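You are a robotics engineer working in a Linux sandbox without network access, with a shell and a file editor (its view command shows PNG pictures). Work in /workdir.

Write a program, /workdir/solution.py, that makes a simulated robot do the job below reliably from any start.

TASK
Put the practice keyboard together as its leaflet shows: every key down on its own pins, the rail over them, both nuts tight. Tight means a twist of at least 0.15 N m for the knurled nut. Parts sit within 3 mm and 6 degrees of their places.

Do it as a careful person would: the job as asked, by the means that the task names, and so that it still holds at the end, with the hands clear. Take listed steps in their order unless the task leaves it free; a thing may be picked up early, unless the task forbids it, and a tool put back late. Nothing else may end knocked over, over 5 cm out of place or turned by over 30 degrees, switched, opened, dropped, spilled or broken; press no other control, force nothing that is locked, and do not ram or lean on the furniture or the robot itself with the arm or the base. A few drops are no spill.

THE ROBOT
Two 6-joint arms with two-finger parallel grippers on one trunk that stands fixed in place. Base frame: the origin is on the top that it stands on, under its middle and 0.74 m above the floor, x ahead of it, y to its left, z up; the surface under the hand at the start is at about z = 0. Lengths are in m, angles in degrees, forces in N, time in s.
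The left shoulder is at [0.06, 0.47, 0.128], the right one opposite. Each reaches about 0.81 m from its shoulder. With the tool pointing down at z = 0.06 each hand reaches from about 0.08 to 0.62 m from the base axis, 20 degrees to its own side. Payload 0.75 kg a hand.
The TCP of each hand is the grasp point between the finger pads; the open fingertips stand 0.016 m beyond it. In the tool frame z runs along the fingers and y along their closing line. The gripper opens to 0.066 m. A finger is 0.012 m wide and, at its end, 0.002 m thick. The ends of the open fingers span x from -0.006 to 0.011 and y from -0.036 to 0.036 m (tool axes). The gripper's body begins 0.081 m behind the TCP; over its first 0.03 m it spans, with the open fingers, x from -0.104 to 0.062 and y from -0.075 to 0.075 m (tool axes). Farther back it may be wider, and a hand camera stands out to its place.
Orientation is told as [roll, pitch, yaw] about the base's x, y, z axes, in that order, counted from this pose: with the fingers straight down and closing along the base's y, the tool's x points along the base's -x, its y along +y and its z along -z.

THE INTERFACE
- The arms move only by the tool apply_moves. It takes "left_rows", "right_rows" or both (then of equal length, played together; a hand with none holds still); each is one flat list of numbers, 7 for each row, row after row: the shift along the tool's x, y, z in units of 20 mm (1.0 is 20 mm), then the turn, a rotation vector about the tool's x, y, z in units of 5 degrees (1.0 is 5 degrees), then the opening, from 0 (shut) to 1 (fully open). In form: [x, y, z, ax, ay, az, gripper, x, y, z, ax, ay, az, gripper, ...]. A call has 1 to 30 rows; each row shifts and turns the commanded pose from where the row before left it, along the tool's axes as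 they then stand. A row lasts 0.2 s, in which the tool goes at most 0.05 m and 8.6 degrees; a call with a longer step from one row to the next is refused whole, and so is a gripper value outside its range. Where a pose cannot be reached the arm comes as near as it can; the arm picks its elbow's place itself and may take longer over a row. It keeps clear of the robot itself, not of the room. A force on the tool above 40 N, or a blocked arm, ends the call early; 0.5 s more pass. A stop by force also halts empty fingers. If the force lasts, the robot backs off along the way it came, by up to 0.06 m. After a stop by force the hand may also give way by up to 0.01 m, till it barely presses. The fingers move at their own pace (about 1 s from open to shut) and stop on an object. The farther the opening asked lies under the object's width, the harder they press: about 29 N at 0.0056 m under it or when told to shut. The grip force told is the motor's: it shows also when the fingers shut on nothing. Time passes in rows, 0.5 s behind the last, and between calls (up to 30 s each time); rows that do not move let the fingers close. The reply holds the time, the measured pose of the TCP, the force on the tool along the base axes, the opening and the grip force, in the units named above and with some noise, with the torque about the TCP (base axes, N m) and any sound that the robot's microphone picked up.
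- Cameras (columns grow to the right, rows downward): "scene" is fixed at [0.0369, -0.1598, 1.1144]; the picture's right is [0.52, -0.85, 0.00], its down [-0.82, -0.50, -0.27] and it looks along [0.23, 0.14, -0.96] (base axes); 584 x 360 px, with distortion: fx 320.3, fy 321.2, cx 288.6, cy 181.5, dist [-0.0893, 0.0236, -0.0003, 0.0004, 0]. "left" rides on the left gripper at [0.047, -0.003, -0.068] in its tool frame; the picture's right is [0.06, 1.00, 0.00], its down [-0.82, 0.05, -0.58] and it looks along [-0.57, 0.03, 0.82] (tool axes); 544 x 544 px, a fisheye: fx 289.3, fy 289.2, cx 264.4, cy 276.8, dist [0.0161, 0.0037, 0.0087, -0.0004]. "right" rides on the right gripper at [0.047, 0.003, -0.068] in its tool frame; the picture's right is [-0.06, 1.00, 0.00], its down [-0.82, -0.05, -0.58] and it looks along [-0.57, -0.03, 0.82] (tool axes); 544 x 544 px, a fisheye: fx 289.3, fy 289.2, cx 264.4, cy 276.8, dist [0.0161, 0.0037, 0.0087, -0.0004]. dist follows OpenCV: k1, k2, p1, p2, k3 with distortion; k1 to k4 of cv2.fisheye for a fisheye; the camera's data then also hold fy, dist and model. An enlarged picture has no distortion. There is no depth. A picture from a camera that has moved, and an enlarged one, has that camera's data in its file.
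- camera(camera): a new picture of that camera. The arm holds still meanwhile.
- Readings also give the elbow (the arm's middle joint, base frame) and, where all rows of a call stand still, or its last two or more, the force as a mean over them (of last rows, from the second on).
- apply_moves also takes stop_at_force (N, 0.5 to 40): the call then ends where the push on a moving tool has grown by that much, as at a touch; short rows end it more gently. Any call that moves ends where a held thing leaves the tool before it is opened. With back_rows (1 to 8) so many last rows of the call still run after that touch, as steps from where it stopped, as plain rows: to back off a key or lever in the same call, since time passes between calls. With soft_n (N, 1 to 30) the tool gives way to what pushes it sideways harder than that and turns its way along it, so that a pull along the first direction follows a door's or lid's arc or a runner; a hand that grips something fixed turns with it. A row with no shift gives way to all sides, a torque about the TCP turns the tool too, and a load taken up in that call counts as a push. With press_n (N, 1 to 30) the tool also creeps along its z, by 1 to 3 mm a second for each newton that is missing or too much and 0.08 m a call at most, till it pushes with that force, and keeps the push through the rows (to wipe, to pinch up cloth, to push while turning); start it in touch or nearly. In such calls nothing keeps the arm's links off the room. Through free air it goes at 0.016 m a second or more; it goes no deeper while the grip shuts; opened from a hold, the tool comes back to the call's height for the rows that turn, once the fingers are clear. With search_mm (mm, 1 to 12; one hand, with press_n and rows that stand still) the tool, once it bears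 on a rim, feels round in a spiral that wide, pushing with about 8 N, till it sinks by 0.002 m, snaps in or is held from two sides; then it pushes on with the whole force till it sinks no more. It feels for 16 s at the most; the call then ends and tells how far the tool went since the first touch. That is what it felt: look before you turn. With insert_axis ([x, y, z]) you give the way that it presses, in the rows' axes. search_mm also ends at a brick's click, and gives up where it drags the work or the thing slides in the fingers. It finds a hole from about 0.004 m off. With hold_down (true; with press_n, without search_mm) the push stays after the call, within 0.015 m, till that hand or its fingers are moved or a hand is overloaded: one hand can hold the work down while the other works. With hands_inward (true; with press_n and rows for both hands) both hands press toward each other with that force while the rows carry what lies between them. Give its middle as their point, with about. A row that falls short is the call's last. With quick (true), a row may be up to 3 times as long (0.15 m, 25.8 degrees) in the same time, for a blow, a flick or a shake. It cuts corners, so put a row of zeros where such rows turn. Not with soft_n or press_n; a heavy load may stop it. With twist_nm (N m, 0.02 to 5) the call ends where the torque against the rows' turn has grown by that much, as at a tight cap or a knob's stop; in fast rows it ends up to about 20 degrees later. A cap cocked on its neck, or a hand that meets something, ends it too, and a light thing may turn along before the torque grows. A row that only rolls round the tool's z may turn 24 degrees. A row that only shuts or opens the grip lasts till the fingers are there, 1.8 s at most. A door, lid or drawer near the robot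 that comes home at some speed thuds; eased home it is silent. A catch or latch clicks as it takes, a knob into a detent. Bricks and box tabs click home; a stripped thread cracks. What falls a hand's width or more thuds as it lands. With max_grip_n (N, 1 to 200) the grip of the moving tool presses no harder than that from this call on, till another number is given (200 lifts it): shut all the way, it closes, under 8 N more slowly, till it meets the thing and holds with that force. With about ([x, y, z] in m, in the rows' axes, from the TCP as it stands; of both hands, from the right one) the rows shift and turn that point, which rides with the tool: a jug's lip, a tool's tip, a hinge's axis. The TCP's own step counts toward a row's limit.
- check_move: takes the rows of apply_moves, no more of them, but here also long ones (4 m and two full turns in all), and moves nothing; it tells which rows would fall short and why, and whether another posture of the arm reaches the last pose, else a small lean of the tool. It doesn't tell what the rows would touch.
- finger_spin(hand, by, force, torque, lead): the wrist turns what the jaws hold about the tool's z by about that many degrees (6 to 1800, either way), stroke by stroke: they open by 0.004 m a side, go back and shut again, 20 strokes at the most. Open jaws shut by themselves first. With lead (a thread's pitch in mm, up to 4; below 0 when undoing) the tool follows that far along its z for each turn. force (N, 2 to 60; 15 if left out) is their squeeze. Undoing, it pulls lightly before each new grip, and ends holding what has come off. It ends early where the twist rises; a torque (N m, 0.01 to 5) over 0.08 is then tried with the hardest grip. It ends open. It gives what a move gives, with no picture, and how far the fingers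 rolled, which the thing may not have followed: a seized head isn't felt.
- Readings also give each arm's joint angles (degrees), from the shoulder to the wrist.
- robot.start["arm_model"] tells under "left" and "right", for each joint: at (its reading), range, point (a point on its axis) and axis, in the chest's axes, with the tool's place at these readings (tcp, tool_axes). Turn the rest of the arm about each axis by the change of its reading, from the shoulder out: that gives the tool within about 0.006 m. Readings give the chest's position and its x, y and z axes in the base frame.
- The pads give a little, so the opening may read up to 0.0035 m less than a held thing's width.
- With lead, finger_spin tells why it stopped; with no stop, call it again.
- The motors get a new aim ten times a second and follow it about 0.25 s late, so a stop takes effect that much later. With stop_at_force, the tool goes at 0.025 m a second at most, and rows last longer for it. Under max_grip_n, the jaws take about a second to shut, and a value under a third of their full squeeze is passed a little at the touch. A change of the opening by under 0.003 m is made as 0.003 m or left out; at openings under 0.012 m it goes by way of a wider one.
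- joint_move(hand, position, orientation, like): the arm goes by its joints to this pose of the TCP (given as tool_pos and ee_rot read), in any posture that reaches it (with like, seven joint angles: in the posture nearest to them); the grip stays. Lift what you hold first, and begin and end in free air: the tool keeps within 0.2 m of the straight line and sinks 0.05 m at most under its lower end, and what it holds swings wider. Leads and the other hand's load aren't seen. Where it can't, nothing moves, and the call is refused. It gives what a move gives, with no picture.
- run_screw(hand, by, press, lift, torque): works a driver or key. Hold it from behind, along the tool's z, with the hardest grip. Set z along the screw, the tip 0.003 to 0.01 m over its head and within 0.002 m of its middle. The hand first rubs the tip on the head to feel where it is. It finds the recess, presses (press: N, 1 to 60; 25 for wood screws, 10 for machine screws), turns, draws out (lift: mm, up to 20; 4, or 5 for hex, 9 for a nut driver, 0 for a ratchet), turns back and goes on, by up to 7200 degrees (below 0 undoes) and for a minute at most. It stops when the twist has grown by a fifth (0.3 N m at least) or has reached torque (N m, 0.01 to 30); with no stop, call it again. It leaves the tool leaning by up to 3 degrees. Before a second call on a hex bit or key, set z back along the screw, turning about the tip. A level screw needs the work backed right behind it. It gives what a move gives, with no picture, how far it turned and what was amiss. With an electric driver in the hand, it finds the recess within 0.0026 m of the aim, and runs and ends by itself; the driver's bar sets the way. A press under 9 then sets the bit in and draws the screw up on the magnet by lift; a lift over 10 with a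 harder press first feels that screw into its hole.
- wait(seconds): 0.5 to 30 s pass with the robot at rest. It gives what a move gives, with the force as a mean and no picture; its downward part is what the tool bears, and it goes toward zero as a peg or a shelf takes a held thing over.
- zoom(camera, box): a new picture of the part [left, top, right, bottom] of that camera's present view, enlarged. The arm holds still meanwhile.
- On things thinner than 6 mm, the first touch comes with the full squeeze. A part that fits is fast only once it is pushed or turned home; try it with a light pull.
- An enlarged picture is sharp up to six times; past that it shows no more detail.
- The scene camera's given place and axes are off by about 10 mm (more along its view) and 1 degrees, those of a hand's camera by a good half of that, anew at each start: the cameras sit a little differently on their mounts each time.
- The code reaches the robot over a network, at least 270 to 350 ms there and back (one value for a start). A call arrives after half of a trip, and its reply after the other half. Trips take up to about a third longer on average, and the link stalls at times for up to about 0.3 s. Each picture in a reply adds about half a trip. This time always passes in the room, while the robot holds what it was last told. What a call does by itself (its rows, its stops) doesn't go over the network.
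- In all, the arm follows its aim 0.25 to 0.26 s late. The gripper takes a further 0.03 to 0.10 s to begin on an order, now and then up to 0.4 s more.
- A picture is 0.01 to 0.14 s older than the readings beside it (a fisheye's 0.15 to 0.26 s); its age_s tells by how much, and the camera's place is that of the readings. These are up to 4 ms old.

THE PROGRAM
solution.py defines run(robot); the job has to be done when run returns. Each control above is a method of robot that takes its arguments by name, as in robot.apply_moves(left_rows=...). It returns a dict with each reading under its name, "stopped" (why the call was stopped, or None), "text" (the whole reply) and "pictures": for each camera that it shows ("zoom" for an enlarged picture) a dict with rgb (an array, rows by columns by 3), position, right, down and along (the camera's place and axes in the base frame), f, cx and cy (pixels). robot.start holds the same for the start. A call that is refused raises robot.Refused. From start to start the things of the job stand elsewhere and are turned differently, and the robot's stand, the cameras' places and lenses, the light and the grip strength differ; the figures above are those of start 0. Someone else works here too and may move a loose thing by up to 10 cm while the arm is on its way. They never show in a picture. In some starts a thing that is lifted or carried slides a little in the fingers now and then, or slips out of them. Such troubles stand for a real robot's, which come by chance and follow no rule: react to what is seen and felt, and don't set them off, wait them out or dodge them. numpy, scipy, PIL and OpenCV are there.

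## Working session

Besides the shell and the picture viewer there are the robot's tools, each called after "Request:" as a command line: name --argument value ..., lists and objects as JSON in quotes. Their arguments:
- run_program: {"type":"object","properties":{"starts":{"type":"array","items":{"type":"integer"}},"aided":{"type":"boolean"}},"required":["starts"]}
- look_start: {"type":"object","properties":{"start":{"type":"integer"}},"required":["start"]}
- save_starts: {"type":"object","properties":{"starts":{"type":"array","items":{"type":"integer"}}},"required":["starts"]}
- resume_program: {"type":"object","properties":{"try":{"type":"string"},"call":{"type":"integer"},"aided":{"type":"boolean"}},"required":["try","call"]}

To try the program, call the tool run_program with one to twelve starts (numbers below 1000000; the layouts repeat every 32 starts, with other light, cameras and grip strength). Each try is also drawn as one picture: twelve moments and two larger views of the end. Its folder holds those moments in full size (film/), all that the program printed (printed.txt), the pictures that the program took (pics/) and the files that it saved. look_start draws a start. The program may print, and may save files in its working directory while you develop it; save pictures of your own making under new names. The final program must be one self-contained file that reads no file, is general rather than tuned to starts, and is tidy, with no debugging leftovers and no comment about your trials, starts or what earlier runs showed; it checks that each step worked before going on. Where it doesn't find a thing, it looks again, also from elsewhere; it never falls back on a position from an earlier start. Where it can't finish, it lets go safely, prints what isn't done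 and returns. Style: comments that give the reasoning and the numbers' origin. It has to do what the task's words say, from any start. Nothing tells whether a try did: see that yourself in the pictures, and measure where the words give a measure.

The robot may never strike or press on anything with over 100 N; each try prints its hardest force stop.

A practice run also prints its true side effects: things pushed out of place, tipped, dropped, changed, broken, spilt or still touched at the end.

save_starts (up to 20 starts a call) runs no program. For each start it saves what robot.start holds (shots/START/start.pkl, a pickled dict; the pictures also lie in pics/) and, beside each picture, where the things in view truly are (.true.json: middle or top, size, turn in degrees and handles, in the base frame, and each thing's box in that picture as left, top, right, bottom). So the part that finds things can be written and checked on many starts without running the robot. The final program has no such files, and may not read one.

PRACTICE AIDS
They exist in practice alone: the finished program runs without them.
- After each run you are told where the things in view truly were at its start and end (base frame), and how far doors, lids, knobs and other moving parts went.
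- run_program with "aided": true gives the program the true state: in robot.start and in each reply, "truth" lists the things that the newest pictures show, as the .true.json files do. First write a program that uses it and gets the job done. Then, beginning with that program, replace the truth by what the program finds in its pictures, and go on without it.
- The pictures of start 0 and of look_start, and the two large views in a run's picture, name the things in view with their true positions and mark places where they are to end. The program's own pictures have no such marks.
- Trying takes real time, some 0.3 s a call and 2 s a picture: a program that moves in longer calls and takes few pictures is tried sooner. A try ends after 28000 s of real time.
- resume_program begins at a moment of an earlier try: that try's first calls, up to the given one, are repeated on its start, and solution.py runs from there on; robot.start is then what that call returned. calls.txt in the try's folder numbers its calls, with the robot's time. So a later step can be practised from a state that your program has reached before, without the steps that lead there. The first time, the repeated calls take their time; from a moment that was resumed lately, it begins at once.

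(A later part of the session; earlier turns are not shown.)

```bash
cd /workdir; grep -n "finding things that lie anyhow" /tmp/final.py; sed -n 795,1160p /tmp/final.py
```

```text
748:# ---------------------------------------------------------------- finding things that lie anyhow
            line = middle[:, None] + np.linspace(-0.5, 0.5, 21)[:, None] * length * way[:, None]
            score = evidence(line)
            for T in found:
                score[(abs(moved(inv(T), line)) < (14, length / 2 + 10, 14)).all(-1)] = 0
            score = score.mean(1) - (line[..., 2].min(1) < 4) - (abs(way[:, 2]) > 0.4)
            middle, way = (a[np.argsort(-score)[:40]].repeat(25, 0) for a in (middle, way))
            middle += spread * (random.normal(0, 0.6, way.shape) + way * random.normal(0, length / 60, (len(way), 1)))
            way += random.normal(0, spread / length, way.shape)
        (x, y, z), middle = way[0], middle[0]
        if length < 50:
            middle = np.mean([middle, *seeds[norm(seeds - middle, axis=1) < 18]], 0)
        found.append(shift(*middle) @ turn('z', np.arctan2(-x, y) / RAD) @ turn('x', np.arcsin(z) / RAD))
        seeds = seeds[(abs(moved(inv(found[-1]), seeds)) > (18, length / 2 + 10, 18)).any(1)]
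    return found

# ---------------------------------------------------------------- calibration

# Standard deviations of Arm.errors, after the sizes that the robot's description gives for them.
ERROR_SPREAD = np.array([2, 0.5, 0.5, 3, 3, 3, 6, 6, 6, 0.7, 0.7, 0.7, 1, 1, 1])


def calibrate(sightings, bed):
    """Sets the arms' errors so that all sightings agree on one level bed, and returns its pose.

    A sighting is a view, the bed's pose in that camera's frame, and that pose's information matrix.
    """
    arms = list(dict.fromkeys(view.arm for view, _, _ in sightings))
    floor = np.diag(np.square([0.3, 0.3, 0.3, 0.15, 0.15, 0.15]))    # what the joint model leaves over
    weights = [np.linalg.cholesky(np.linalg.inv(np.linalg.inv(H) + floor)).T for _, _, H in sightings]

    def misfit(x):
        errors = dict(zip(arms, x[3:].reshape(-1, 15)))
        rows = [W @ gap(view.arm.true_camera(view.q, errors[view.arm]) @ seen, flat(*x[:3]))
                for (view, seen, _), W in zip(sightings, weights)]
        # A sighting that is far off counts less and less, as it is likely a wrong fit.
        rows = [row / (1 + row @ row / 25)**0.25 for row in rows]
        return np.concatenate(rows + [e / ERROR_SPREAD for e in errors.values()])

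    x = least_squares(misfit, np.concatenate([bed[:2, 3], [yaw_of(bed)]] + [arm.errors for arm in arms])).x
    for arm, errors in zip(arms, x[3:].reshape(-1, 15)):
        arm.errors = errors
    return flat(*x[:3])


# ---------------------------------------------------------------- where the hands may go

# The hand's outline in the tool's frame, measured in the other hand's pictures: the fingers' cross-sections as
# (z, x from, x to, thickness), then corners of the fingers' rail, the camera, the bracket behind, and the wrist.
FINGER = [(16, -6, 6, 2), (8, -6, 8, 5.5), (0, -8, 10, 9), (-10, -10, 14, 13), (-20, -13, 18, 17), (-30, -17, 21, 20),
          (-40, -22, 24, 22), (-55, -30, 30, 22)]
BODY = np.array([(x, y, z) for xs, half, zs in (((-25, 25), 76, (-75, -103)), ((62,), 22, (-66, -95)),
                                                ((-118, -60), 30, (-94, -140)), ((-40, 40), 40, (-225,)))
                 for x in xs for y in np.linspace(-half, half, 5) for z in zs])
CARD_LEAN, CARD_TOP = 0.3, 340.     # the leaflets lean back by 20 degrees; 0.3 leaves a reserve


def hand_points(opening):
    return np.r_[BODY, [(x, s * (opening / 2 + y), z) for z, *xs, thick in FINGER
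                        for x in xs for y in (0, thick) for s in (-1, 1)]]


def reachable(arm, T):
    """Within the joints' ranges, and with the elbow bent enough to leave room for lag and corrections."""
    q = arm.joints_for(T)
    return (q > [-125, -50, 30, -80, 15, -170]).all() and (q < [125, 66, 150, 80, 121, 170]).all()


def card_feet(image):
    """Points along the lower edges of the standing leaflets: long straight steps from table to a deep pale area."""
    pale = np.interp(tint(image)[..., :2].mean(2), (0.2, 0.45), (0, 1))

    def band(near, far):
        return np.mean([np.roll(pale, -k, 0) for k in range(int(near / CELL), int(far / CELL))], 0)

    # Drawings darken up to 60 % of a leaflet's face. Each cell of a run has to earn 0.35, so a run ends with its edge.
    far_side = (GRID[:, 0, 0] >= 400) & (GRID[:, 0, 0] <= 640)
    edge = (np.minimum(band(0, 10), 2.5 * band(30, 110)) - band(-10, 0) - 0.35)[far_side]
    edge[[0, -1]] = -1
    rows, columns = np.indices(edge.shape)
    lines = np.vstack([np.rint(rows + slope * (columns - columns.mean())).clip(0, len(edge) - 1).astype(np.int16)
                       for slope in np.arange(-0.1, 0.1, 0.005)])
    # A leaflet is 420 mm wide. Longer runs would bridge the gap between two that stand in line.
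    feet, longest = np.zeros((0, 2)), int(450 / CELL)
    for _ in range(6):
        sums = np.cumsum(edge[lines, columns[0]], 1)
        gain = sums - minimum_filter1d(sums, longest, mode='nearest', origin=(longest - 1) // 2)
        line, last = np.unravel_index(gain.argmax(), gain.shape)
        if gain[line, last] > 20:
            first = max(0, last - longest)
            run = np.linspace(first + sums[line, first:last].argmin(), last, 70).astype(int)
            feet = np.r_[feet, GRID[far_side][lines[line, run], run]]
            edge[:, run[0]:last + 1] = -1
    return feet


def clearances(points, feet):
    """How far each point is from the leaflets, the robot's mast and the feet of its arms."""
    mast = np.hypot(points[:, 0], points[:, 1]) - np.where(points[:, 2] < 90, 50, 30)
    stands = np.hypot(points[:, 0] - SHOULDER['left'][0], abs(points[:, 1]) - SHOULDER['left'][1]) - 90
    ahead = feet[:, 0] + CARD_LEAN * points[:, 2:] - points[:, :1]
    cards = np.hypot(np.maximum(ahead, 0), points[:, 1:2] - feet[:, 1]).min(1, initial=np.inf)
    return np.min([mast, stands, np.where(points[:, 2] < CARD_TOP, cards, np.inf)], 0)


def clearance(points, feet):
    return clearances(points, feet).min()


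def viewpoints(arm, target, feet, low, high, seed=0):
    """Up to 100 safe tool poses that look down on a point, with the camera between low and high of it."""
    random, poses = np.random.default_rng(seed), []
    for _ in range(3000):
        x, y, z = away = random.uniform(low, high)
        T = tool_pose(target + away, np.arctan2(-y, -x) / RAD, -np.arctan2(np.hypot(x, y), z) / RAD)
        # Tipped by 10 degrees, the camera has the point well clear of the fingers.
        T = T @ turn('z', random.uniform(-180, 180)) @ turn('y', 10) @ shift(*-MOUNT[arm.side][:3, 3])
        if (np.hypot(x, y) < 1.2 * z and reachable(arm, T) and reachable(arm, T @ shift(z=15))
                and T[2, 3] > 140 and T[0, 3] > 100 and clearance(moved(T, hand_points(WIDE)), feet) > 50):
            poses.append(T)
            if len(poses) == 100:
                break
    return poses


def bed_viewpoints(arm, bed, feet, count):
    """Tool poses that look at the bed and, taken together, tell the most about the arm's errors."""
    poses, jacobians = viewpoints(arm, bed[:3, 3], feet, (-220, -450, 190), (120, 450, 380)), []
    for q in map(arm.joints_for, poses):
        seen = inv(arm.true_camera(q, arm.errors)) @ bed
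        J = np.array([gap(bed, arm.true_camera(q, arm.errors + e) @ seen) for e in np.diag(ERROR_SPREAD)]).T
        # A fit is good to about 0.5 mm and 0.2 degrees from 250 mm away, and worse from farther.
        noise = np.repeat([0.5, 0.2], 3) * (norm(seen[:3, 3]) / 250)**1.5
        jacobians.append(np.c_[J, 50 * np.eye(6)[:, [0, 1, 5]]] / noise[:, None])
    information, chosen = np.eye(18), []
    for _ in range(min(count, len(poses))):
        best = np.argmax([np.linalg.slogdet(information + J.T @ J)[1] for J in jacobians])
        J = jacobians.pop(best)
        information += J.T @ J
        chosen.append(poses.pop(best))
    return sorted(chosen, key=lambda T: arm.joints_for(T)[5])


# ---------------------------------------------------------------- planning

CARRY = 125.        # the TCP's height on the way: a held part then passes about 35 above the studs
LAY_BY = 3.         # the cost of laying a part down on the way; a grasp that leans by 20 degrees costs 1
NUT_WIDTH = 23.5    # as the pads read it: they sink into the knurl
GAP = 7.            # room between each open finger and the part; the hand lands within 2 or 3 mm of its aim


class Part:
    def __init__(self, kind):
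        self.kind, self.shape = kind, SHAPES[kind]
        self.pose = None        # None while it has to be looked for
        self.seat = None        # its pose in the bed's frame once it is in place
        self.fresh = False      # whether it has only just been found

    def at_rest(self):
        """Its pose laid exactly on the table, unless it is too far from that to be lying there."""
        lie = self.shape.lie(roll_of(self.pose))
        T = self.pose @ inv(lie)
        return levelled(T) @ lie if T[2, 3] < 7 and T[2, 2] > np.cos(4 * RAD) else self.pose

    def spine(self):
        return moved(self.pose, self.shape.middle + np.linspace(-0.5, 0.5, 25)[:, None] * self.shape.size * [0, 1, 0])


class Grasp:
    """A way to hold a part. Only a fine one shows the camera enough, and leaves room, to fit the part to the bed."""

    def __init__(self, lie, tips, width, cost, yaw, pitch=0, roll=0, room=GAP):
        self.lie, self.y, self.width, self.opening = lie, tips[1], width, width + 2 * room
        self.pose = turn('y', -lie) @ tool_pose(tips, yaw, pitch, roll) @ shift(z=-TIP)
        self.fine = lie == cost == roll == 0 and abs(pitch) <= 20
        self.lean = np.hypot(pitch, roll)
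        self.cost = cost + (pitch / 20)**2 + (roll / 10)**2 + 0.3 * (yaw < 0) + (GAP - room)
        self.outline = hand_points(self.opening)
        # Once lifted, a part turns flat against the pads.
        self.lifted = Grasp(lie, tips, width, cost, yaw, pitch) if roll else self


def nut_grasps(lie):
    """A tipped nut gets a quarter turn about the line between the pads: taken leaning one way, set down the other.

    The hand can lean by 40 degrees toward its bracket and by 50 toward its camera before either meets the table.
    """
    x, z, yaws = {0: (0, 4, range(0, 360, 30)), 180: (0, -10, range(0, 360, 30)), 90: (9, -2, (0, 180))}[lie]
    found = [Grasp(lie, (x, 0, z), NUT_WIDTH, 12 * (lie > 0), yaw, pitch)
             for pitch in (0, -20, 20, -30, 30) for yaw in yaws]
    for yaw, (side, pitch) in product(yaws if lie == 180 else [0] * (lie == 90), ((0, 40), (180, -50))):
        # The fingertips end 2.5 mm past the nut's axis, and their lower corner stays 2 mm over the table.
        tips = moved(turn('z', yaw), (-2.5, 0, -7.5)) if lie == 180 else np.array([7, 0, -2.5])
        found.insert(0, grasp := Grasp(lie, tips, NUT_WIDTH, -(pitch / 20)**2, yaw + side, pitch))
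        after = moved(turn('y', -90), (-2.5, 0, -7.5) if lie == 180 else tips)
        grasp.lifted = Grasp(lie - 90, after, NUT_WIDTH, 0, side, pitch - 90 * np.sign(pitch))
    return found


@lru_cache(None)
def grasps(kind, lie):
    """All grasps for a kind of part, from places along it given as (fingertips' x, y and z, width, cost)."""
    if kind == 'nut':
        return nut_grasps(lie)
    width, height = {'rail': (22, 12), 'sharp': (11.5, 16)}.get(kind) or (TAIL_WIDTH[kind], 16)
    side = round(np.sin(lie * RAD))
    floor = {0: 0, 180: -height}.get(lie, -width / 2)
    if lie == 180:
        places = [(0, y, 1 - 0.6 * height, width, cost) for y, cost in ((15, 1), (60, 2), (35, 2), (88, 6))]
    elif lie:
        x, z = side * height / 2, 3.5 - width / 2
        places = [(x, y, z, height, cost) for y, cost in ((30, 0), (10, 1), (60, 1), (88, 6))]
        places.append((side * 14, -48, -2, 28, 6) if kind == 'sharp' else (x, -85, z, IVORY, 6))
    elif kind == 'rail':
        places = [(0, y, 3.5, width, abs(y) / 40) for y in (0, -30, 30, -60, 60, -90, 90)]
    elif kind == 'sharp':
        places = [(0, -20, 19, 10, 0), (0, -48, 18, 10, 4),
                  (0, 15, 7, width, 1), (0, 45, 7, width, 2), (0, 88, 6, width, 6)]
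    else:
        # Beside the F and the high C there is no gap for a finger, so they are held higher up.
        places = [(0, -18, 10 if kind in ('green', 'pink') else 7, width, 0), (0, -48, 7, width, 2),
                  (0, 20, 7, width, 1), (0, 50, 7, width, 3), (0, 88, 6, width, 8)]
    if kind in NOTES and not side:
        places.append((np.cos(lie * RAD) * (HEAD_X[kind] - PIN_X[kind]), -95, floor + 6, 22.4, 8))
    found = []
    for (x, y, z, across, cost), yaw, pitch, roll in product(places, (90, -90), (0, -10, 10, -20, 20, -30, 30, -40, 40),
                                                             (0, -12, 12, -24, 24)):
        # A leaning hand's lowest corner stays 2 mm over the table, and its higher finger needs 3.5 mm of the side.
        tip, cant = abs(np.sin(pitch * RAD)), abs(np.sin(roll * RAD))
        if 2 + (across + GAP) * cant < (width if side else height) - 3.5:
            tips = x, y, max(z, floor + 2 + 6 * tip + (across / 2 + GAP) * cant)
            found += [Grasp(lie, tips, across, cost, yaw, pitch, roll, room)
                      for room in (GAP, GAP / 2)[:1 + (roll == 0 and pitch in (0, -20, 20))]]
    return sorted(found, key=lambda grasp: grasp.cost)


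def raised(T):
    """The tool's pose lifted to where it, and what it holds, passes over everything but the leaflets."""
    return shift(z=max(0, CARRY - T[2, 3])) @ T


def ranked(options):
    return sorted((option for option in options if option[0] < np.inf), key=lambda option: option[0])


class Table:
    """What stands where, and which moves that allows."""

    def __init__(self, arms, kinds):
        self.arms, self.parts = arms, [Part(kind) for kind in kinds]
        self.bed, self.feet = None, np.zeros((0, 2))

    def other(self, arm):
        return self.arms[arm is self.arms[0]]

    def loose(self):
        return [part for part in self.parts if part.pose is not None and part.seat is None]

    def scene(self, without=None):
        return [(BED, self.bed)] + [(part.shape, part.pose) for part in self.parts
                                    if part is not without and part.pose is not None]

    def room(self, points, without=None):
        """How far each point is from the nearest thing."""
        return np.min([shape.distance(moved(inv(T), points))
                       for shape, T in self.scene(without) + [(PIN_ROWS, self.bed)]], axis=0)

    def effort(self, arm, part, pose, grasp, on_bed=False):
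        """The cost of having the hand on a part at that pose: tight room and a stretched arm count. inf: can't."""
        T = pose @ grasp.pose
        stretch = norm(moved(raised(T), [0, 0, -HAND]) - SHOULDER[arm.side])
        if stretch > 600 or not (reachable(arm, T) and reachable(arm, raised(T))):
            return np.inf
        points = moved(T, grasp.outline)
        room = min(clearance(points, self.feet) - 10, points[:len(BODY), 2].min() - 5)
        if not on_bed:
            room = self.room(points[points[:, 2] < STUD_TOP + 10], part).min(initial=room)
        return np.inf if room < 1.5 or points[:, 2].min() < -2 else max(0, stretch - 570) / 15 + max(0, 7 - room)**2 / 8

    def on_pin(self, part):
        off = gap(self.bed @ shift(0, PIN_Y, KEY_SEAT), part.pose)
        return (part.kind in KEYS and not roll_of(part.pose)
                and abs(off[[1, 5]]).max() < 4 and abs(off[0]) < 100 and -5 < off[2] < 18)

    def on_bed(self, part):
        return BED.distance(moved(inv(self.bed), part.spine() * [1, 1, 0])).min() < 2

    def covered(self, part):
        above = part.spine()[:, None] + [(0, 0, 14), (0, 0, 24), (0, 0, 34)]
        return any(other.shape.distance(moved(inv(other.pose), above)).min() < 2
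                   for other in self.loose() if other is not part)

    def takes(self, part):
        """(cost, arm, grasp) for all ways to pick a part up, the cheapest first. None while another lies on it."""
        if self.covered(part):
            return []
        on_pins = self.on_pin(part)
        return ranked((grasp.cost + self.effort(arm, part, part.pose, grasp, on_pins and grasp.fine), arm, grasp)
                      for arm in self.arms for grasp in grasps(part.kind, roll_of(part.pose)))

    def free_places(self, part):
        """(cost, pose) for places near the middle where a part could lie well clear of everything else."""
        x, y, yaw = np.random.default_rng(0).uniform((60, -330, 0), (520, 330, 360), (6000, 3)).T
        poses = np.array([flat(*place) for place in zip(x, y, yaw)])
        low, high = part.shape.bounds
        spine = np.array([((low[0] + high[0]) / 2, y, 5) for y in np.linspace(low[1], high[1], 12)])
        points = np.array([moved(T, spine) for T in poses])
        room = self.room(points, part).min(1) - (high[0] - low[0]) / 2
        return [(max(0, 22 - r) / 6, T) for T, P, r in zip(poses, points, room)
                if r > 10 and clearance(P, self.feet) > 25]

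    def route(self, part, seats):
        """(cost, arm, grasp, seat, lay-by) for an upright part's next move.

        It goes to one of the seats, or else to a place on the table from where a better grasp can get it there.
        """
        def cheapest(options, pose, limit, lifted=False):
            best = np.inf, None, None, None
            for cost, arm, grasp, *seat in options:
                if cost >= min(limit, best[0]):
                    break
                cost += self.effort(arm, part, pose, grasp.lifted if lifted else grasp, on_pins and pose is part.pose)
                if cost < min(limit, best[0]):
                    best = cost, arm, grasp, seat[0] if seat else None
            return best

        takes, on_pins = self.takes(part)[:60], self.on_pin(part)
        # A leaning hand has to swing round with a nut, where an upright one only rolls its wrist.
        swing = 0.25 * (part.kind == 'nut')
        puts = ranked((grasp.cost + swing * grasp.lean + self.effort(arm, part, self.bed @ seat, grasp, True),
                       arm, grasp, seat)
                      for seat in seats for arm in self.arms for grasp in grasps(part.kind, 0) if grasp.fine)
        best = *cheapest(puts if takes else [], part.pose, np.inf), None
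        if takes and puts and best[0] > LAY_BY:
            # Where one lay-by won't do, any place that a plain grasp reaches is a start.
            plain = [(3 * LAY_BY + puts[0][0], arm, grasp) for arm in self.arms for grasp in grasps(part.kind, 0)[:2]]
            for cost, pose in self.free_places(part):
                cost += LAY_BY
                cost += min(cheapest(puts, pose, best[0] - cost - takes[0][0])[0],
                            cheapest(plain, pose, best[0] - cost - takes[0][0])[0] + abs(pose[1, 3]) / 100)
                if cost < best[0]:
                    first, arm, grasp, _ = cheapest(takes, pose, best[0] - cost, True)
                    if arm:
                        best = first + cost, arm, grasp, None, pose
        return best

    def meeting(self, giver, part, grasp):
        """A pose in the air, and the other hand's grasp, to take over a tipped part by its neighbouring faces.

        The hands lean 45 degrees each toward their own sides, which keeps their bodies apart; the fingers
        cross, so they stay 45 mm from each other along the part.
        """
        lie = 90 if grasp.lie == 180 else 0
        between = {90: 45, 180: 135, 270: 315}[grasp.lie]
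        for second in grasps(part.kind, lie):
            if grasp.lean <= 20 and second.lean == 0 and abs(second.y - grasp.y) >= 45:
                for yaw in (90, -90):
                    pose = flat(280, 0, yaw, CARRY + 15) @ turn('y', between)
                    if (pose @ grasp.pose)[1, 2] * SIGN[giver.side] < 0 and reachable(giver, pose @ grasp.pose) \
                            and reachable(self.other(giver), pose @ second.pose):
                        return pose, second
        return None

    def stroke(self, arm, stud, pose):
        """The longest clockwise run of tool poses about a stud that starts from this pose at some yaw."""
        best, run = [], []
        for yaw in range(720, 0, -7):
```

```bash
cd /workdir; sed -n 1160,1550p /tmp/final.py
```

```text
        for yaw in range(720, 0, -7):
            T = turn('z', yaw) @ pose
            U = shift(*stud) @ T
            free = (reachable(arm, U) and reachable(arm, shift(z=25) @ U) and abs(arm.joints_for(U)[5]) < 160
                    and clearance(moved(U, hand_points(WIDE)), self.feet) > 10)
            run = run + [T] if free else []
            best = max(best, run, key=len)
        return best


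# ---------------------------------------------------------------- looking

# The survey's lanes, as distances from the middle. The second set lies between the first.
LANES = (560, 330, 100), (660, 445, 215, 40)
SEATED = 1.5, 1, 1.8, 1.5, 0.7, 1       # for fit: how far a part that was put on the bed may be from its seat


class Lookout(Table):
    """Moves the hands about and keeps what is known of the table up to date."""

    def travel(self, arm, T, load=np.zeros((0, 3))):
        """Up, across and down to T. Where the straight way passes a leaflet or the mast, it bends round them."""
        def inward(U):
            return shift(np.clip(U[0, 3], 240, 300) - U[0, 3]) @ U

        def high(U):
            """A load that droops needs more height to clear the studs."""
            V = shift(z=max(0, STUD_TOP + 20 - moved(raised(U), load)[:, 2].min(initial=np.inf))) @ raised(U)
            return V if reachable(arm, V) else raised(U)

        def room(path):
            return min(clearance(moved(arm.true_tool(q, arm.errors), outline), self.feet) for q in path)

        if arm.adrift:
            arm.lift(max(10, CARRY - arm.tool[2, 3]))
        arm.anchor()
        outline = np.r_[hand_points(arm.opening), load]
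        start, end = high(arm.tool), high(T)
        ways = []
        for stops in ([], [inward(end)], [inward(start)], [inward(start), inward(end)]):
            path = [arm.q]
            for U in [start, *stops, end]:
                if reachable(arm, U):
                    path += arm.line(path[-1], U)
            ways.append((min(room(path), 30) - 2 * len(stops), path[1:]))
        arm.go(T, 20, max(ways, key=lambda way: way[0])[1])

    def park(self, arm):
        """Ahead of its own shoulder a hand is out of the other's way."""
        T = tool_pose((280, 470 * SIGN[arm.side], 200))
        if norm(T[:3, 3] - arm.tool[:3, 3]) > 30:
            self.travel(arm, T)

    def survey(self, lanes):
        """Pictures of the whole table. The scene camera is too coarse for the parts, and the arms are in its way."""
        views = []
        for arm in self.arms:
            self.park(self.other(arm))
            arm.opening = WIDE
            for i, y in enumerate(lanes):
                for x, pitch in ((200, 30), (290, 10), (390, -15))[::(-1)**i]:
                    T = tool_pose((x, SIGN[arm.side] * y, 230), 0, pitch)
                    if reachable(arm, T) and clearance(moved(T, hand_points(WIDE)), self.feet) > 20:
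                        self.travel(arm, T)
                        views.append(arm.look())
        return views

    def prepare(self):
        """Finds the bed, calibrates both arms on it, and finds the parts."""
        for lanes in LANES:
            views = self.survey(lanes)
            self.feet = card_feet(mosaic(views, 0))
            found = matches(mosaic(views, 15), BED)
            if found and found[0][0] > 0.5:
                break
        else:
            raise Trouble('the key bed is not to be seen')
        self.bed, close_ups, sightings = found[0][1], [], []
        for arm in self.arms[::-1]:
            self.park(self.other(arm))
            for T in bed_viewpoints(arm, self.bed, self.feet, 9):
                self.travel(arm, T)
                close_ups.append(view := arm.look())
                # Until a few sightings have told an arm's errors, the bed may show centimetres from where it should.
                rough = sum(seen[0].arm is arm for seen in sightings) < 3 and matches(mosaic([view], 15), BED)
                guess = rough[0][1] if rough and rough[0][0] > 0.6 else self.bed
                T, quality, information, _ = fit([view], BED, guess, (20, 20, 20, 5, 5, 5), (), (20, 10, 5, 2.5, 1.2))
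                if quality > 0.35:
                    sightings.append((view, inv(view.pose) @ T, information))
                    self.bed = calibrate(sightings, self.bed)
        # With the errors known, each picture is fitted again from a close guess.
        for _ in range(2):
            fits = [(view, *fit([view.renewed()], BED, self.bed, (4, 4, 4, 1, 1, 1), (), (4, 2, 1.2)))
                    for view in close_ups]
            sightings = [(view, inv(view.pose) @ T, H) for view, T, quality, H, _ in fits if quality > 0.35]
            if any(sum(seen[0].arm is arm for seen in sightings) < 4 for arm in self.arms):
                raise Trouble('too few good pictures of the bed to calibrate the arms')
            self.bed = calibrate(sightings, self.bed)
        views = [view.renewed() for view in views]
        self.search(views)
        image = mosaic(views, 0)
        erase(image, self.scene())      # a key before a pale background would pass for a leaflet's foot
        self.feet = card_feet(image)

    def missing(self, kinds=SHAPES):
        return [part for part in self.parts if part.kind in kinds and part.pose is None]

    def claim(self, kind, T, fresh=False):
        """Gives a missing part of this kind that pose, unless something known is there. True if it did."""
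        for part in self.missing([kind]):
            if min(shape.distance(moved(inv(U) @ T, part.shape.middle)) for shape, U in self.scene()) > 3:
                part.pose, part.fresh = T, fresh
                part.pose = part.at_rest()
                return True
        return False

    def search(self, views):
        """Looks for the missing parts among what stands upright on the table."""
        image = mosaic(views, 14)
        # Doubtful white keys wait till all else is painted out, or a look-alike might be taken for them.
        # Outline, colours and dot give up to 1 each, and some 2.6 for a key that shows well.
        for family, least in ((NOTES, 2.1), (['sharp'], 0), (['rail'], 0), (['nut'], 0), (NOTES, 1.2)):
            kinds = [part.kind for part in self.missing(family)]
            if not kinds:
                continue
            scene, found = self.scene(), []
            erase(image, scene)
            shape = SHAPES[kinds[0]] if len(set(kinds)) == 1 else ANY_WHITE
            guesses = matches(image, shape, len(kinds) + 4, 360 if family == ['nut'] else 4)
            if family[0] in KEYS:   # a key's two ends look much alike in a mosaic
                guesses += [(match, end_for_end(shape, T)) for match, T in guesses]
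            for match, T in guesses:
                near = best_views(views, shape, T, 2)
                T, quality, *_ = fit(near, shape, T, (6, 8, 1.5, 0.5, 0.5, 3), scene, (10, 5, 2.5, 1.2))
                for kind in set(kinds) if quality > 0.2 else ():
                    U, quality, *_ = fit(near[:1], SHAPES[kind], T, (3, 3, 1.5, 0.5, 0.5, 1.5), scene, (6, 2.5, 1.2))
                    dot = dot_likeness(near, kind, U) if kind in NOTES else 1
                    # Any small round thing has much of a nut's outline, so more is asked of that.
                    sure = quality > 0.8 and match > 0.7 if kind == 'nut' else quality > 0.4
                    if sure and quality + match + dot > least:
                        # Another kit with look-alikes lies at the table's end, so what is nearer the bed is likelier.
                        found.append((norm((U - self.bed)[:2, 3]) / 1000 - quality - match - dot, kind, U))
            for _, kind, T in ranked(found):
                self.claim(kind, levelled(T))

    def candidates(self, views, kind, place, reach):
        """(cost, kind, pose) for the ways in which a part that has fallen or been moved may lie near a place."""
        def allowed(points):
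            return (norm((points - place)[:, :2], axis=1) < reach) & (clearances(points, self.feet) > 5)

        shape, scene, guesses = SHAPES[kind], self.scene(), []
        for axis in axes(views, scene, shape, allowed, 3 + reach // 100 * (kind == 'nut')):
            turns = product((0, 180), range(0, 360, 30))
            if kind == 'nut':
                axis, turns = shift(*axis[:3, 3]), [(0, 0), (0, 180), *product(range(0, 360, 30), [90])]
            for yaw, roll in turns:
                # The axis runs through the stick, or through the bright top of a nut.
                T = axis @ flat(0, 0, yaw, -6 * (kind == 'nut')) @ turn('y', roll) @ shift(0, -shape.middle[1], -8)
                guesses.append((T, False))
                if roll % 90 == 0 and axis[2, 3] < 24:
                    guesses.append((levelled(T @ turn('y', -roll)) @ shape.lie(roll), True))
        for T, lying in guesses:
            near = best_views(views, shape, T, 3)
            spread = (6, 8, 2, 0.5, 0.5, 3) if lying else (6, 8, 6, 3, 10, 3)
            T, quality, _, count = fit(near, shape, T, spread, scene, (10, 5, 2.5, 1.2))
            dot = dot_likeness(near, kind, T) if kind in NOTES else 0.7
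            # The more edge points a pose accounts for the better; a quarter of them are found by chance.
            worth = (quality - 0.25) * count
            if quality > 0.45 and worth > 100 and clearance(moved(T, [shape.middle]), self.feet) > 5:
                yield -worth * (1 + 0.15 * lying) * (0.5 + dot), kind, T

    def hunt(self, views, place, reach):
        """Looks for the missing parts however they lie. The surest is taken first, as it may hide the others."""
        while kinds := {part.kind for part in self.missing()}:
            found = ranked(option for kind in kinds for option in self.candidates(views, kind, place, reach))
            if not any(self.claim(kind, T, True) for _, kind, T in found):
                break

    def review(self, place, attempt, earlier=()):
        """Looks at a place from three sides. Parts that aren't where they were are hunted for. Returns the views."""
        arm = min(self.arms, key=lambda arm: norm(place - SHOULDER[arm.side]))
        self.park(self.other(arm))
        arm.opening = WIDE
        poses = viewpoints(arm, place * [1, 1, 0], self.feet, (-220, -180, 200), (120, 180, 300), attempt)
        views, doubtful = [], []
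        for _ in range(3 if poses else 0):
            self.travel(arm, max(poses, key=lambda T: min((norm((T - view.tool)[:3, 3]) for view in views),
                                                          default=-norm(T[:2, 3] - place[:2]))))
            views.append(arm.look())
        if views and norm((self.bed[:3, 3] - place)[:2]) < 200:
            self.sight_bed(best_views(views, BED, self.bed, 1)[0])
        for part in self.loose() if views else ():
            if norm((part.spine() - place)[:, :2], axis=1).min() < 150:
                T, quality, *_ = fit(best_views(views, part.shape, part.pose, 2), part.shape, part.pose,
                                     (3, 3, 2, 1, 1, 1.5), self.scene(part), (6, 2.5, 1.2))
                part.pose = T if quality > 0.55 else None
                if 0.35 < quality <= 0.55:
                    doubtful.append((part.kind, T))
        # A sharp that is lost over the white keys may have dropped into a slot between them.
        whites_in = all(part.seat is not None for part in self.parts if part.kind in NOTES)
        for seat in (self.bed @ shift(x, PIN_Y, KEY_SEAT) for x in SHARP_X):
            if whites_in and self.missing(['sharp']) and slot_filled(views, seat):
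                T, quality, *_ = fit(views, SHAPES['sharp'], seat, SEATED, self.scene(), (4, 2, 1.2))
                if quality > 0.25:
                    self.claim('sharp', T)
        self.hunt([*earlier, *views], place, 250)
        for kind, T in doubtful:
            self.claim(kind, T)
        return views

    def sight(self, view, part, across, along, least):
        """Corrects a part's pose, given how far it may be off. Returns the share of its edges that show."""
        guess = part.at_rest()
        tilt = (3, 1.5, 4) if guess is part.pose else (1, 0.4, 0.4)
        limits = (across, along, *tilt, across / 2), self.scene(part), np.geomspace(1.5 * across, 1.2, 4)
        T, quality, *_ = fit([view], part.shape, guess, *limits)
        if part.kind in KEYS and quality < 0.7:
            U, reversed_quality, *_ = fit([view], part.shape, end_for_end(part.shape, T), *limits)
            if reversed_quality > max(quality + 0.15, 0.6):
                part.pose = U
                raise Trouble('it lies the other way round')
        if quality < least or part.kind in NOTES and dot_likeness([view], part.kind, T) < 0.1:
            part.pose = None
            raise Trouble('it is not where it was')
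        part.pose = T
        return quality

    def sight_bed(self, view, guess=None):
        """The pose of the bed, with all that is in place on it, as this picture shows it.

        Close to the hand that is truer than any pose kept from elsewhere, as the arm's errors are in both alike.
        """
        shape = Group([(BED, np.eye(4))] + [(part.shape, part.seat) for part in self.parts if part.seat is not None])
        others = [(part.shape, part.pose) for part in self.loose()]

        def attempt(guess, spread, reaches=(4, 2, 1.2)):
            # However far it has slid, the bed still stands flat on the table.
            level = min(spread, 2.5) * np.array([0.6, 0.12, 0.12])
            return fit([view], shape, guess, [spread, spread, *level, spread / 4], others, reaches)[:2]

        fits = [attempt(self.bed, 2.5) if guess is None else attempt(guess, 0.8)]
        # The bed is loose. Where it fits poorly, it may have slid, or have been moved.
        if fits[0][1] < 0.45:
            fits.append(attempt(self.bed, 12, (16, 8, 4, 2, 1.2)))
        if max(quality for _, quality in fits) < 0.3:
            fits += [attempt(T, 12, (16, 8, 4, 2, 1.2)) for _, T in matches(mosaic([view], 25), shape)]
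        T, quality = max(fits, key=lambda found: found[1] + 0.05 * (found is fits[0]))
        if quality < 0.22:
            raise Trouble('the bed is not to be made out')
        self.bed = levelled(T)
        for part in self.parts:
            if part.seat is not None:
                part.pose = self.bed @ part.seat
        return T


# ---------------------------------------------------------------- handling

class Hold:
    """A hand and the part that it deals with. pose is the part's in the tool's frame, while the fingers have it."""

    def __init__(self, table, arm, part, grasp):
        self.table, self.arm, self.part, self.grasp = table, arm, part, grasp
        self.pose = self.bed = self.aim = None
        self.view = None        # the last picture of a key in the fingers
        self.tried = []         # places where it was to be laid down

    def close(self):
        """Grips the part where the hand stands, and checks the width between the pads."""
        arm, part, grasp = self.arm, self.part, self.grasp
        x, y, z = (inv(arm.tool) @ part.pose @ grasp.pose)[:3, 3]
        if max(abs(x), abs(z)) > 4.5 or abs(y) > 6:
            raise Trouble('the hand did not get to it')
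        arm.grip(0)
        # The pads give, so the opening reads up to 3.5 mm less than the width.
        if not -3.6 < arm.width - grasp.width < 1.8:
            part.pose = None
            raise Trouble(f'the fingers closed to {arm.width:.0f} mm')
        self.pose = shift(x, 0, z) @ inv(grasp.lifted.pose)

    def pick(self):
        table, arm, part, grasp = self.table, self.arm, self.part, self.grasp
        table.park(table.other(arm))
        arm.opening = WIDE

        def approach(height):
            """The hand comes down within the slit between its fingers."""
            T = part.pose @ grasp.pose
            return shift(*height * ([0, 0, 1] - T[2, 1] * T[:3, 1])) @ T

        # Only its ends tell where the rail is along its length. Both of them show from 40 mm toward the camera's side,
        # and a leaning hand has to go farther.
        overviews = [raised(approach(75) @ shift(aside)) for aside in (40 + 1.5 * grasp.lean, 40)]
        both_ends = [T for T in overviews if part.kind == 'rail' and reachable(arm, T)]
        table.travel(arm, both_ends[0] if both_ends else approach(75))
        # Two parallel edges give any key about 0.45 where another one lies, and a round knob passes for 0.8 of a nut.
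        least = 0.3 if part.fresh else {'nut': 0.8, 'rail': 0.35}.get(part.kind, 0.52)
        quality = table.sight(arm.look(), part, *(4, 4) if part.fresh else (8, 8), least)
        arm.opening, part.fresh = grasp.opening, False
        arm.go(approach(24), 20)
        table.sight(arm.look(), part, 3, 0.5 if both_ends else 3, quality * (0.4 if part.kind == 'rail' else 0.65))
        arm.settle(approach(20), 1.5 if part.kind == 'nut' or grasp.opening < grasp.width + 2 * GAP else 3)
        arm.go(approach(0), 7)
        self.close()
        arm.lift(45)
        self.look()

    def look(self):
        """Finds the part's pose in the hand, where it may have slid along the pads or pivoted between them."""
        part, view = self.part, self.arm.look()
        if self.arm.width < 5:
            raise Trouble('it slipped out')
        spread = {'nut': [1.5, 1.5, 1.5, 0.2, 0.2, 0.1],
                  'rail': [1, 0.3, 0.7, 3, 0.5, 0.5]}.get(part.kind, [1, 1, 0.8, 3, 0.5, 0.5])
        rounds, fits = [(0,), (-10, 10), (-20, 20, -32, 32)], []
        # Glare on the rail or a nut can pass for an edge, so a pivot has to fit those much better to be believed.
        margin = 0.04 if part.kind in KEYS else 0.18
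        if self.view:
            pose = tracked(self.view, view, self.pose)
            rounds, self.pose = ([], self.pose) if pose is None else ([(0,)], pose)
            # Over the other keys a sharp's tail has no outline to tell its tilt by.
            spread[3] = 0.7 if part.kind == 'sharp' else 3
        part.pose = view.tool @ self.pose
        for pivots in rounds:
            fits += [fit([view], part.shape, view.tool @ pivoted(pivot) @ self.pose, spread, self.table.scene(part),
                         (6, 2.5, 1.2), moved(inv(self.pose), [0, 0, TIP / 2])) for pivot in pivots]
            T, quality, *_ = max(fits, key=lambda found: found[1] + margin if found is fits[0]
                                 else found[1] * (found[1] > 0.5))
            if quality > 0.25:
                part.pose = T
            if quality > (0.85 if len(fits) == 1 else 0.5):
                break
        self.pose = inv(view.tool) @ part.pose
        self.view = view if part.kind in KEYS and self.grasp.fine else None
        return view

    def carry(self, pose):
        self.table.travel(self.arm, pose @ inv(self.pose), moved(self.pose, self.part.shape.points[::10]))

    def release(self, room):
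        self.part.pose, self.pose = self.arm.tool @ self.pose, None
        self.arm.grip(self.grasp.width + 2 * room)
        self.arm.lift(50)

    def straightened(self):
        """A part that has pivoted far in the fingers is laid down as if it hadn't. The table then turns it back."""
        planned = self.grasp.lifted.pose
        return inv(planned) if abs(gap(planned, inv(self.pose))[4]) > 8 else self.pose

    def best_place(self):
        """A free place near the bed where the part is easy both to lay down and to take up again."""
        table, part, grasp = self.table, self.part, self.grasp.lifted
        lie = part.shape.lie(grasp.lie)
        places = ranked((cost + norm((T - table.bed)[:2, 3]) / 100 + table.effort(self.arm, part, T @ lie, grasp),
                         T @ lie) for cost, T in table.free_places(part)
                        if all(norm(T[:2, 3] - place) > 100 for place in self.tried))
        if not places:
            raise Trouble('there is no room to lay it down')
        takes = list(product(table.arms, grasps(part.kind, grasp.lie)[:2]))
        return min(places[:150], key=lambda place: place[0] + min(table.effort(arm, part, place[1], again)
                                                                  for arm, again in takes))[1]

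    def lay_down(self, pose=None):
        """Lays the part down, at the best free place unless one is given."""
        arm, part = self.arm, self.part
        pose = self.best_place() if pose is None else pose
        self.tried.append(pose[:2, 3])
        self.carry(shift(z=25) @ pose @ inv(self.straightened()) @ self.pose)
        self.look()
        self.pose = self.straightened()
        arm.go(pose @ inv(self.pose), 7)
        self.release(5)
        part.pose = part.at_rest()

    def hand_over(self, pose, second):
        """Has the other hand take the part in the air with a second grasp, and go on with it."""
        table, part, giver, taker = self.table, self.part, self.arm, self.table.other(self.arm)
        self.carry(pose)
        self.look()
        taker.opening = second.width + 4 * GAP
        table.travel(taker, part.pose @ second.pose @ shift(z=-70))
        for back, spread in ((30, 6), (0, 2)):
            view = taker.look()
            T, quality, *_ = fit([view], part.shape, part.pose, (spread, spread, 2, 1, 1, 1),
                                table.scene(part) + [(fingers(giver.width), giver.tool)], (8, 3, 1.2))
            # Against the light it may hardly show. The giver's reckoning is then good to 5 mm, which will do.
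            if quality > 0.4:
                part.pose = T
            taker.go(part.pose @ second.pose @ shift(z=-back), 10)
        taken = Hold(table, taker, part, second)
        try:
```

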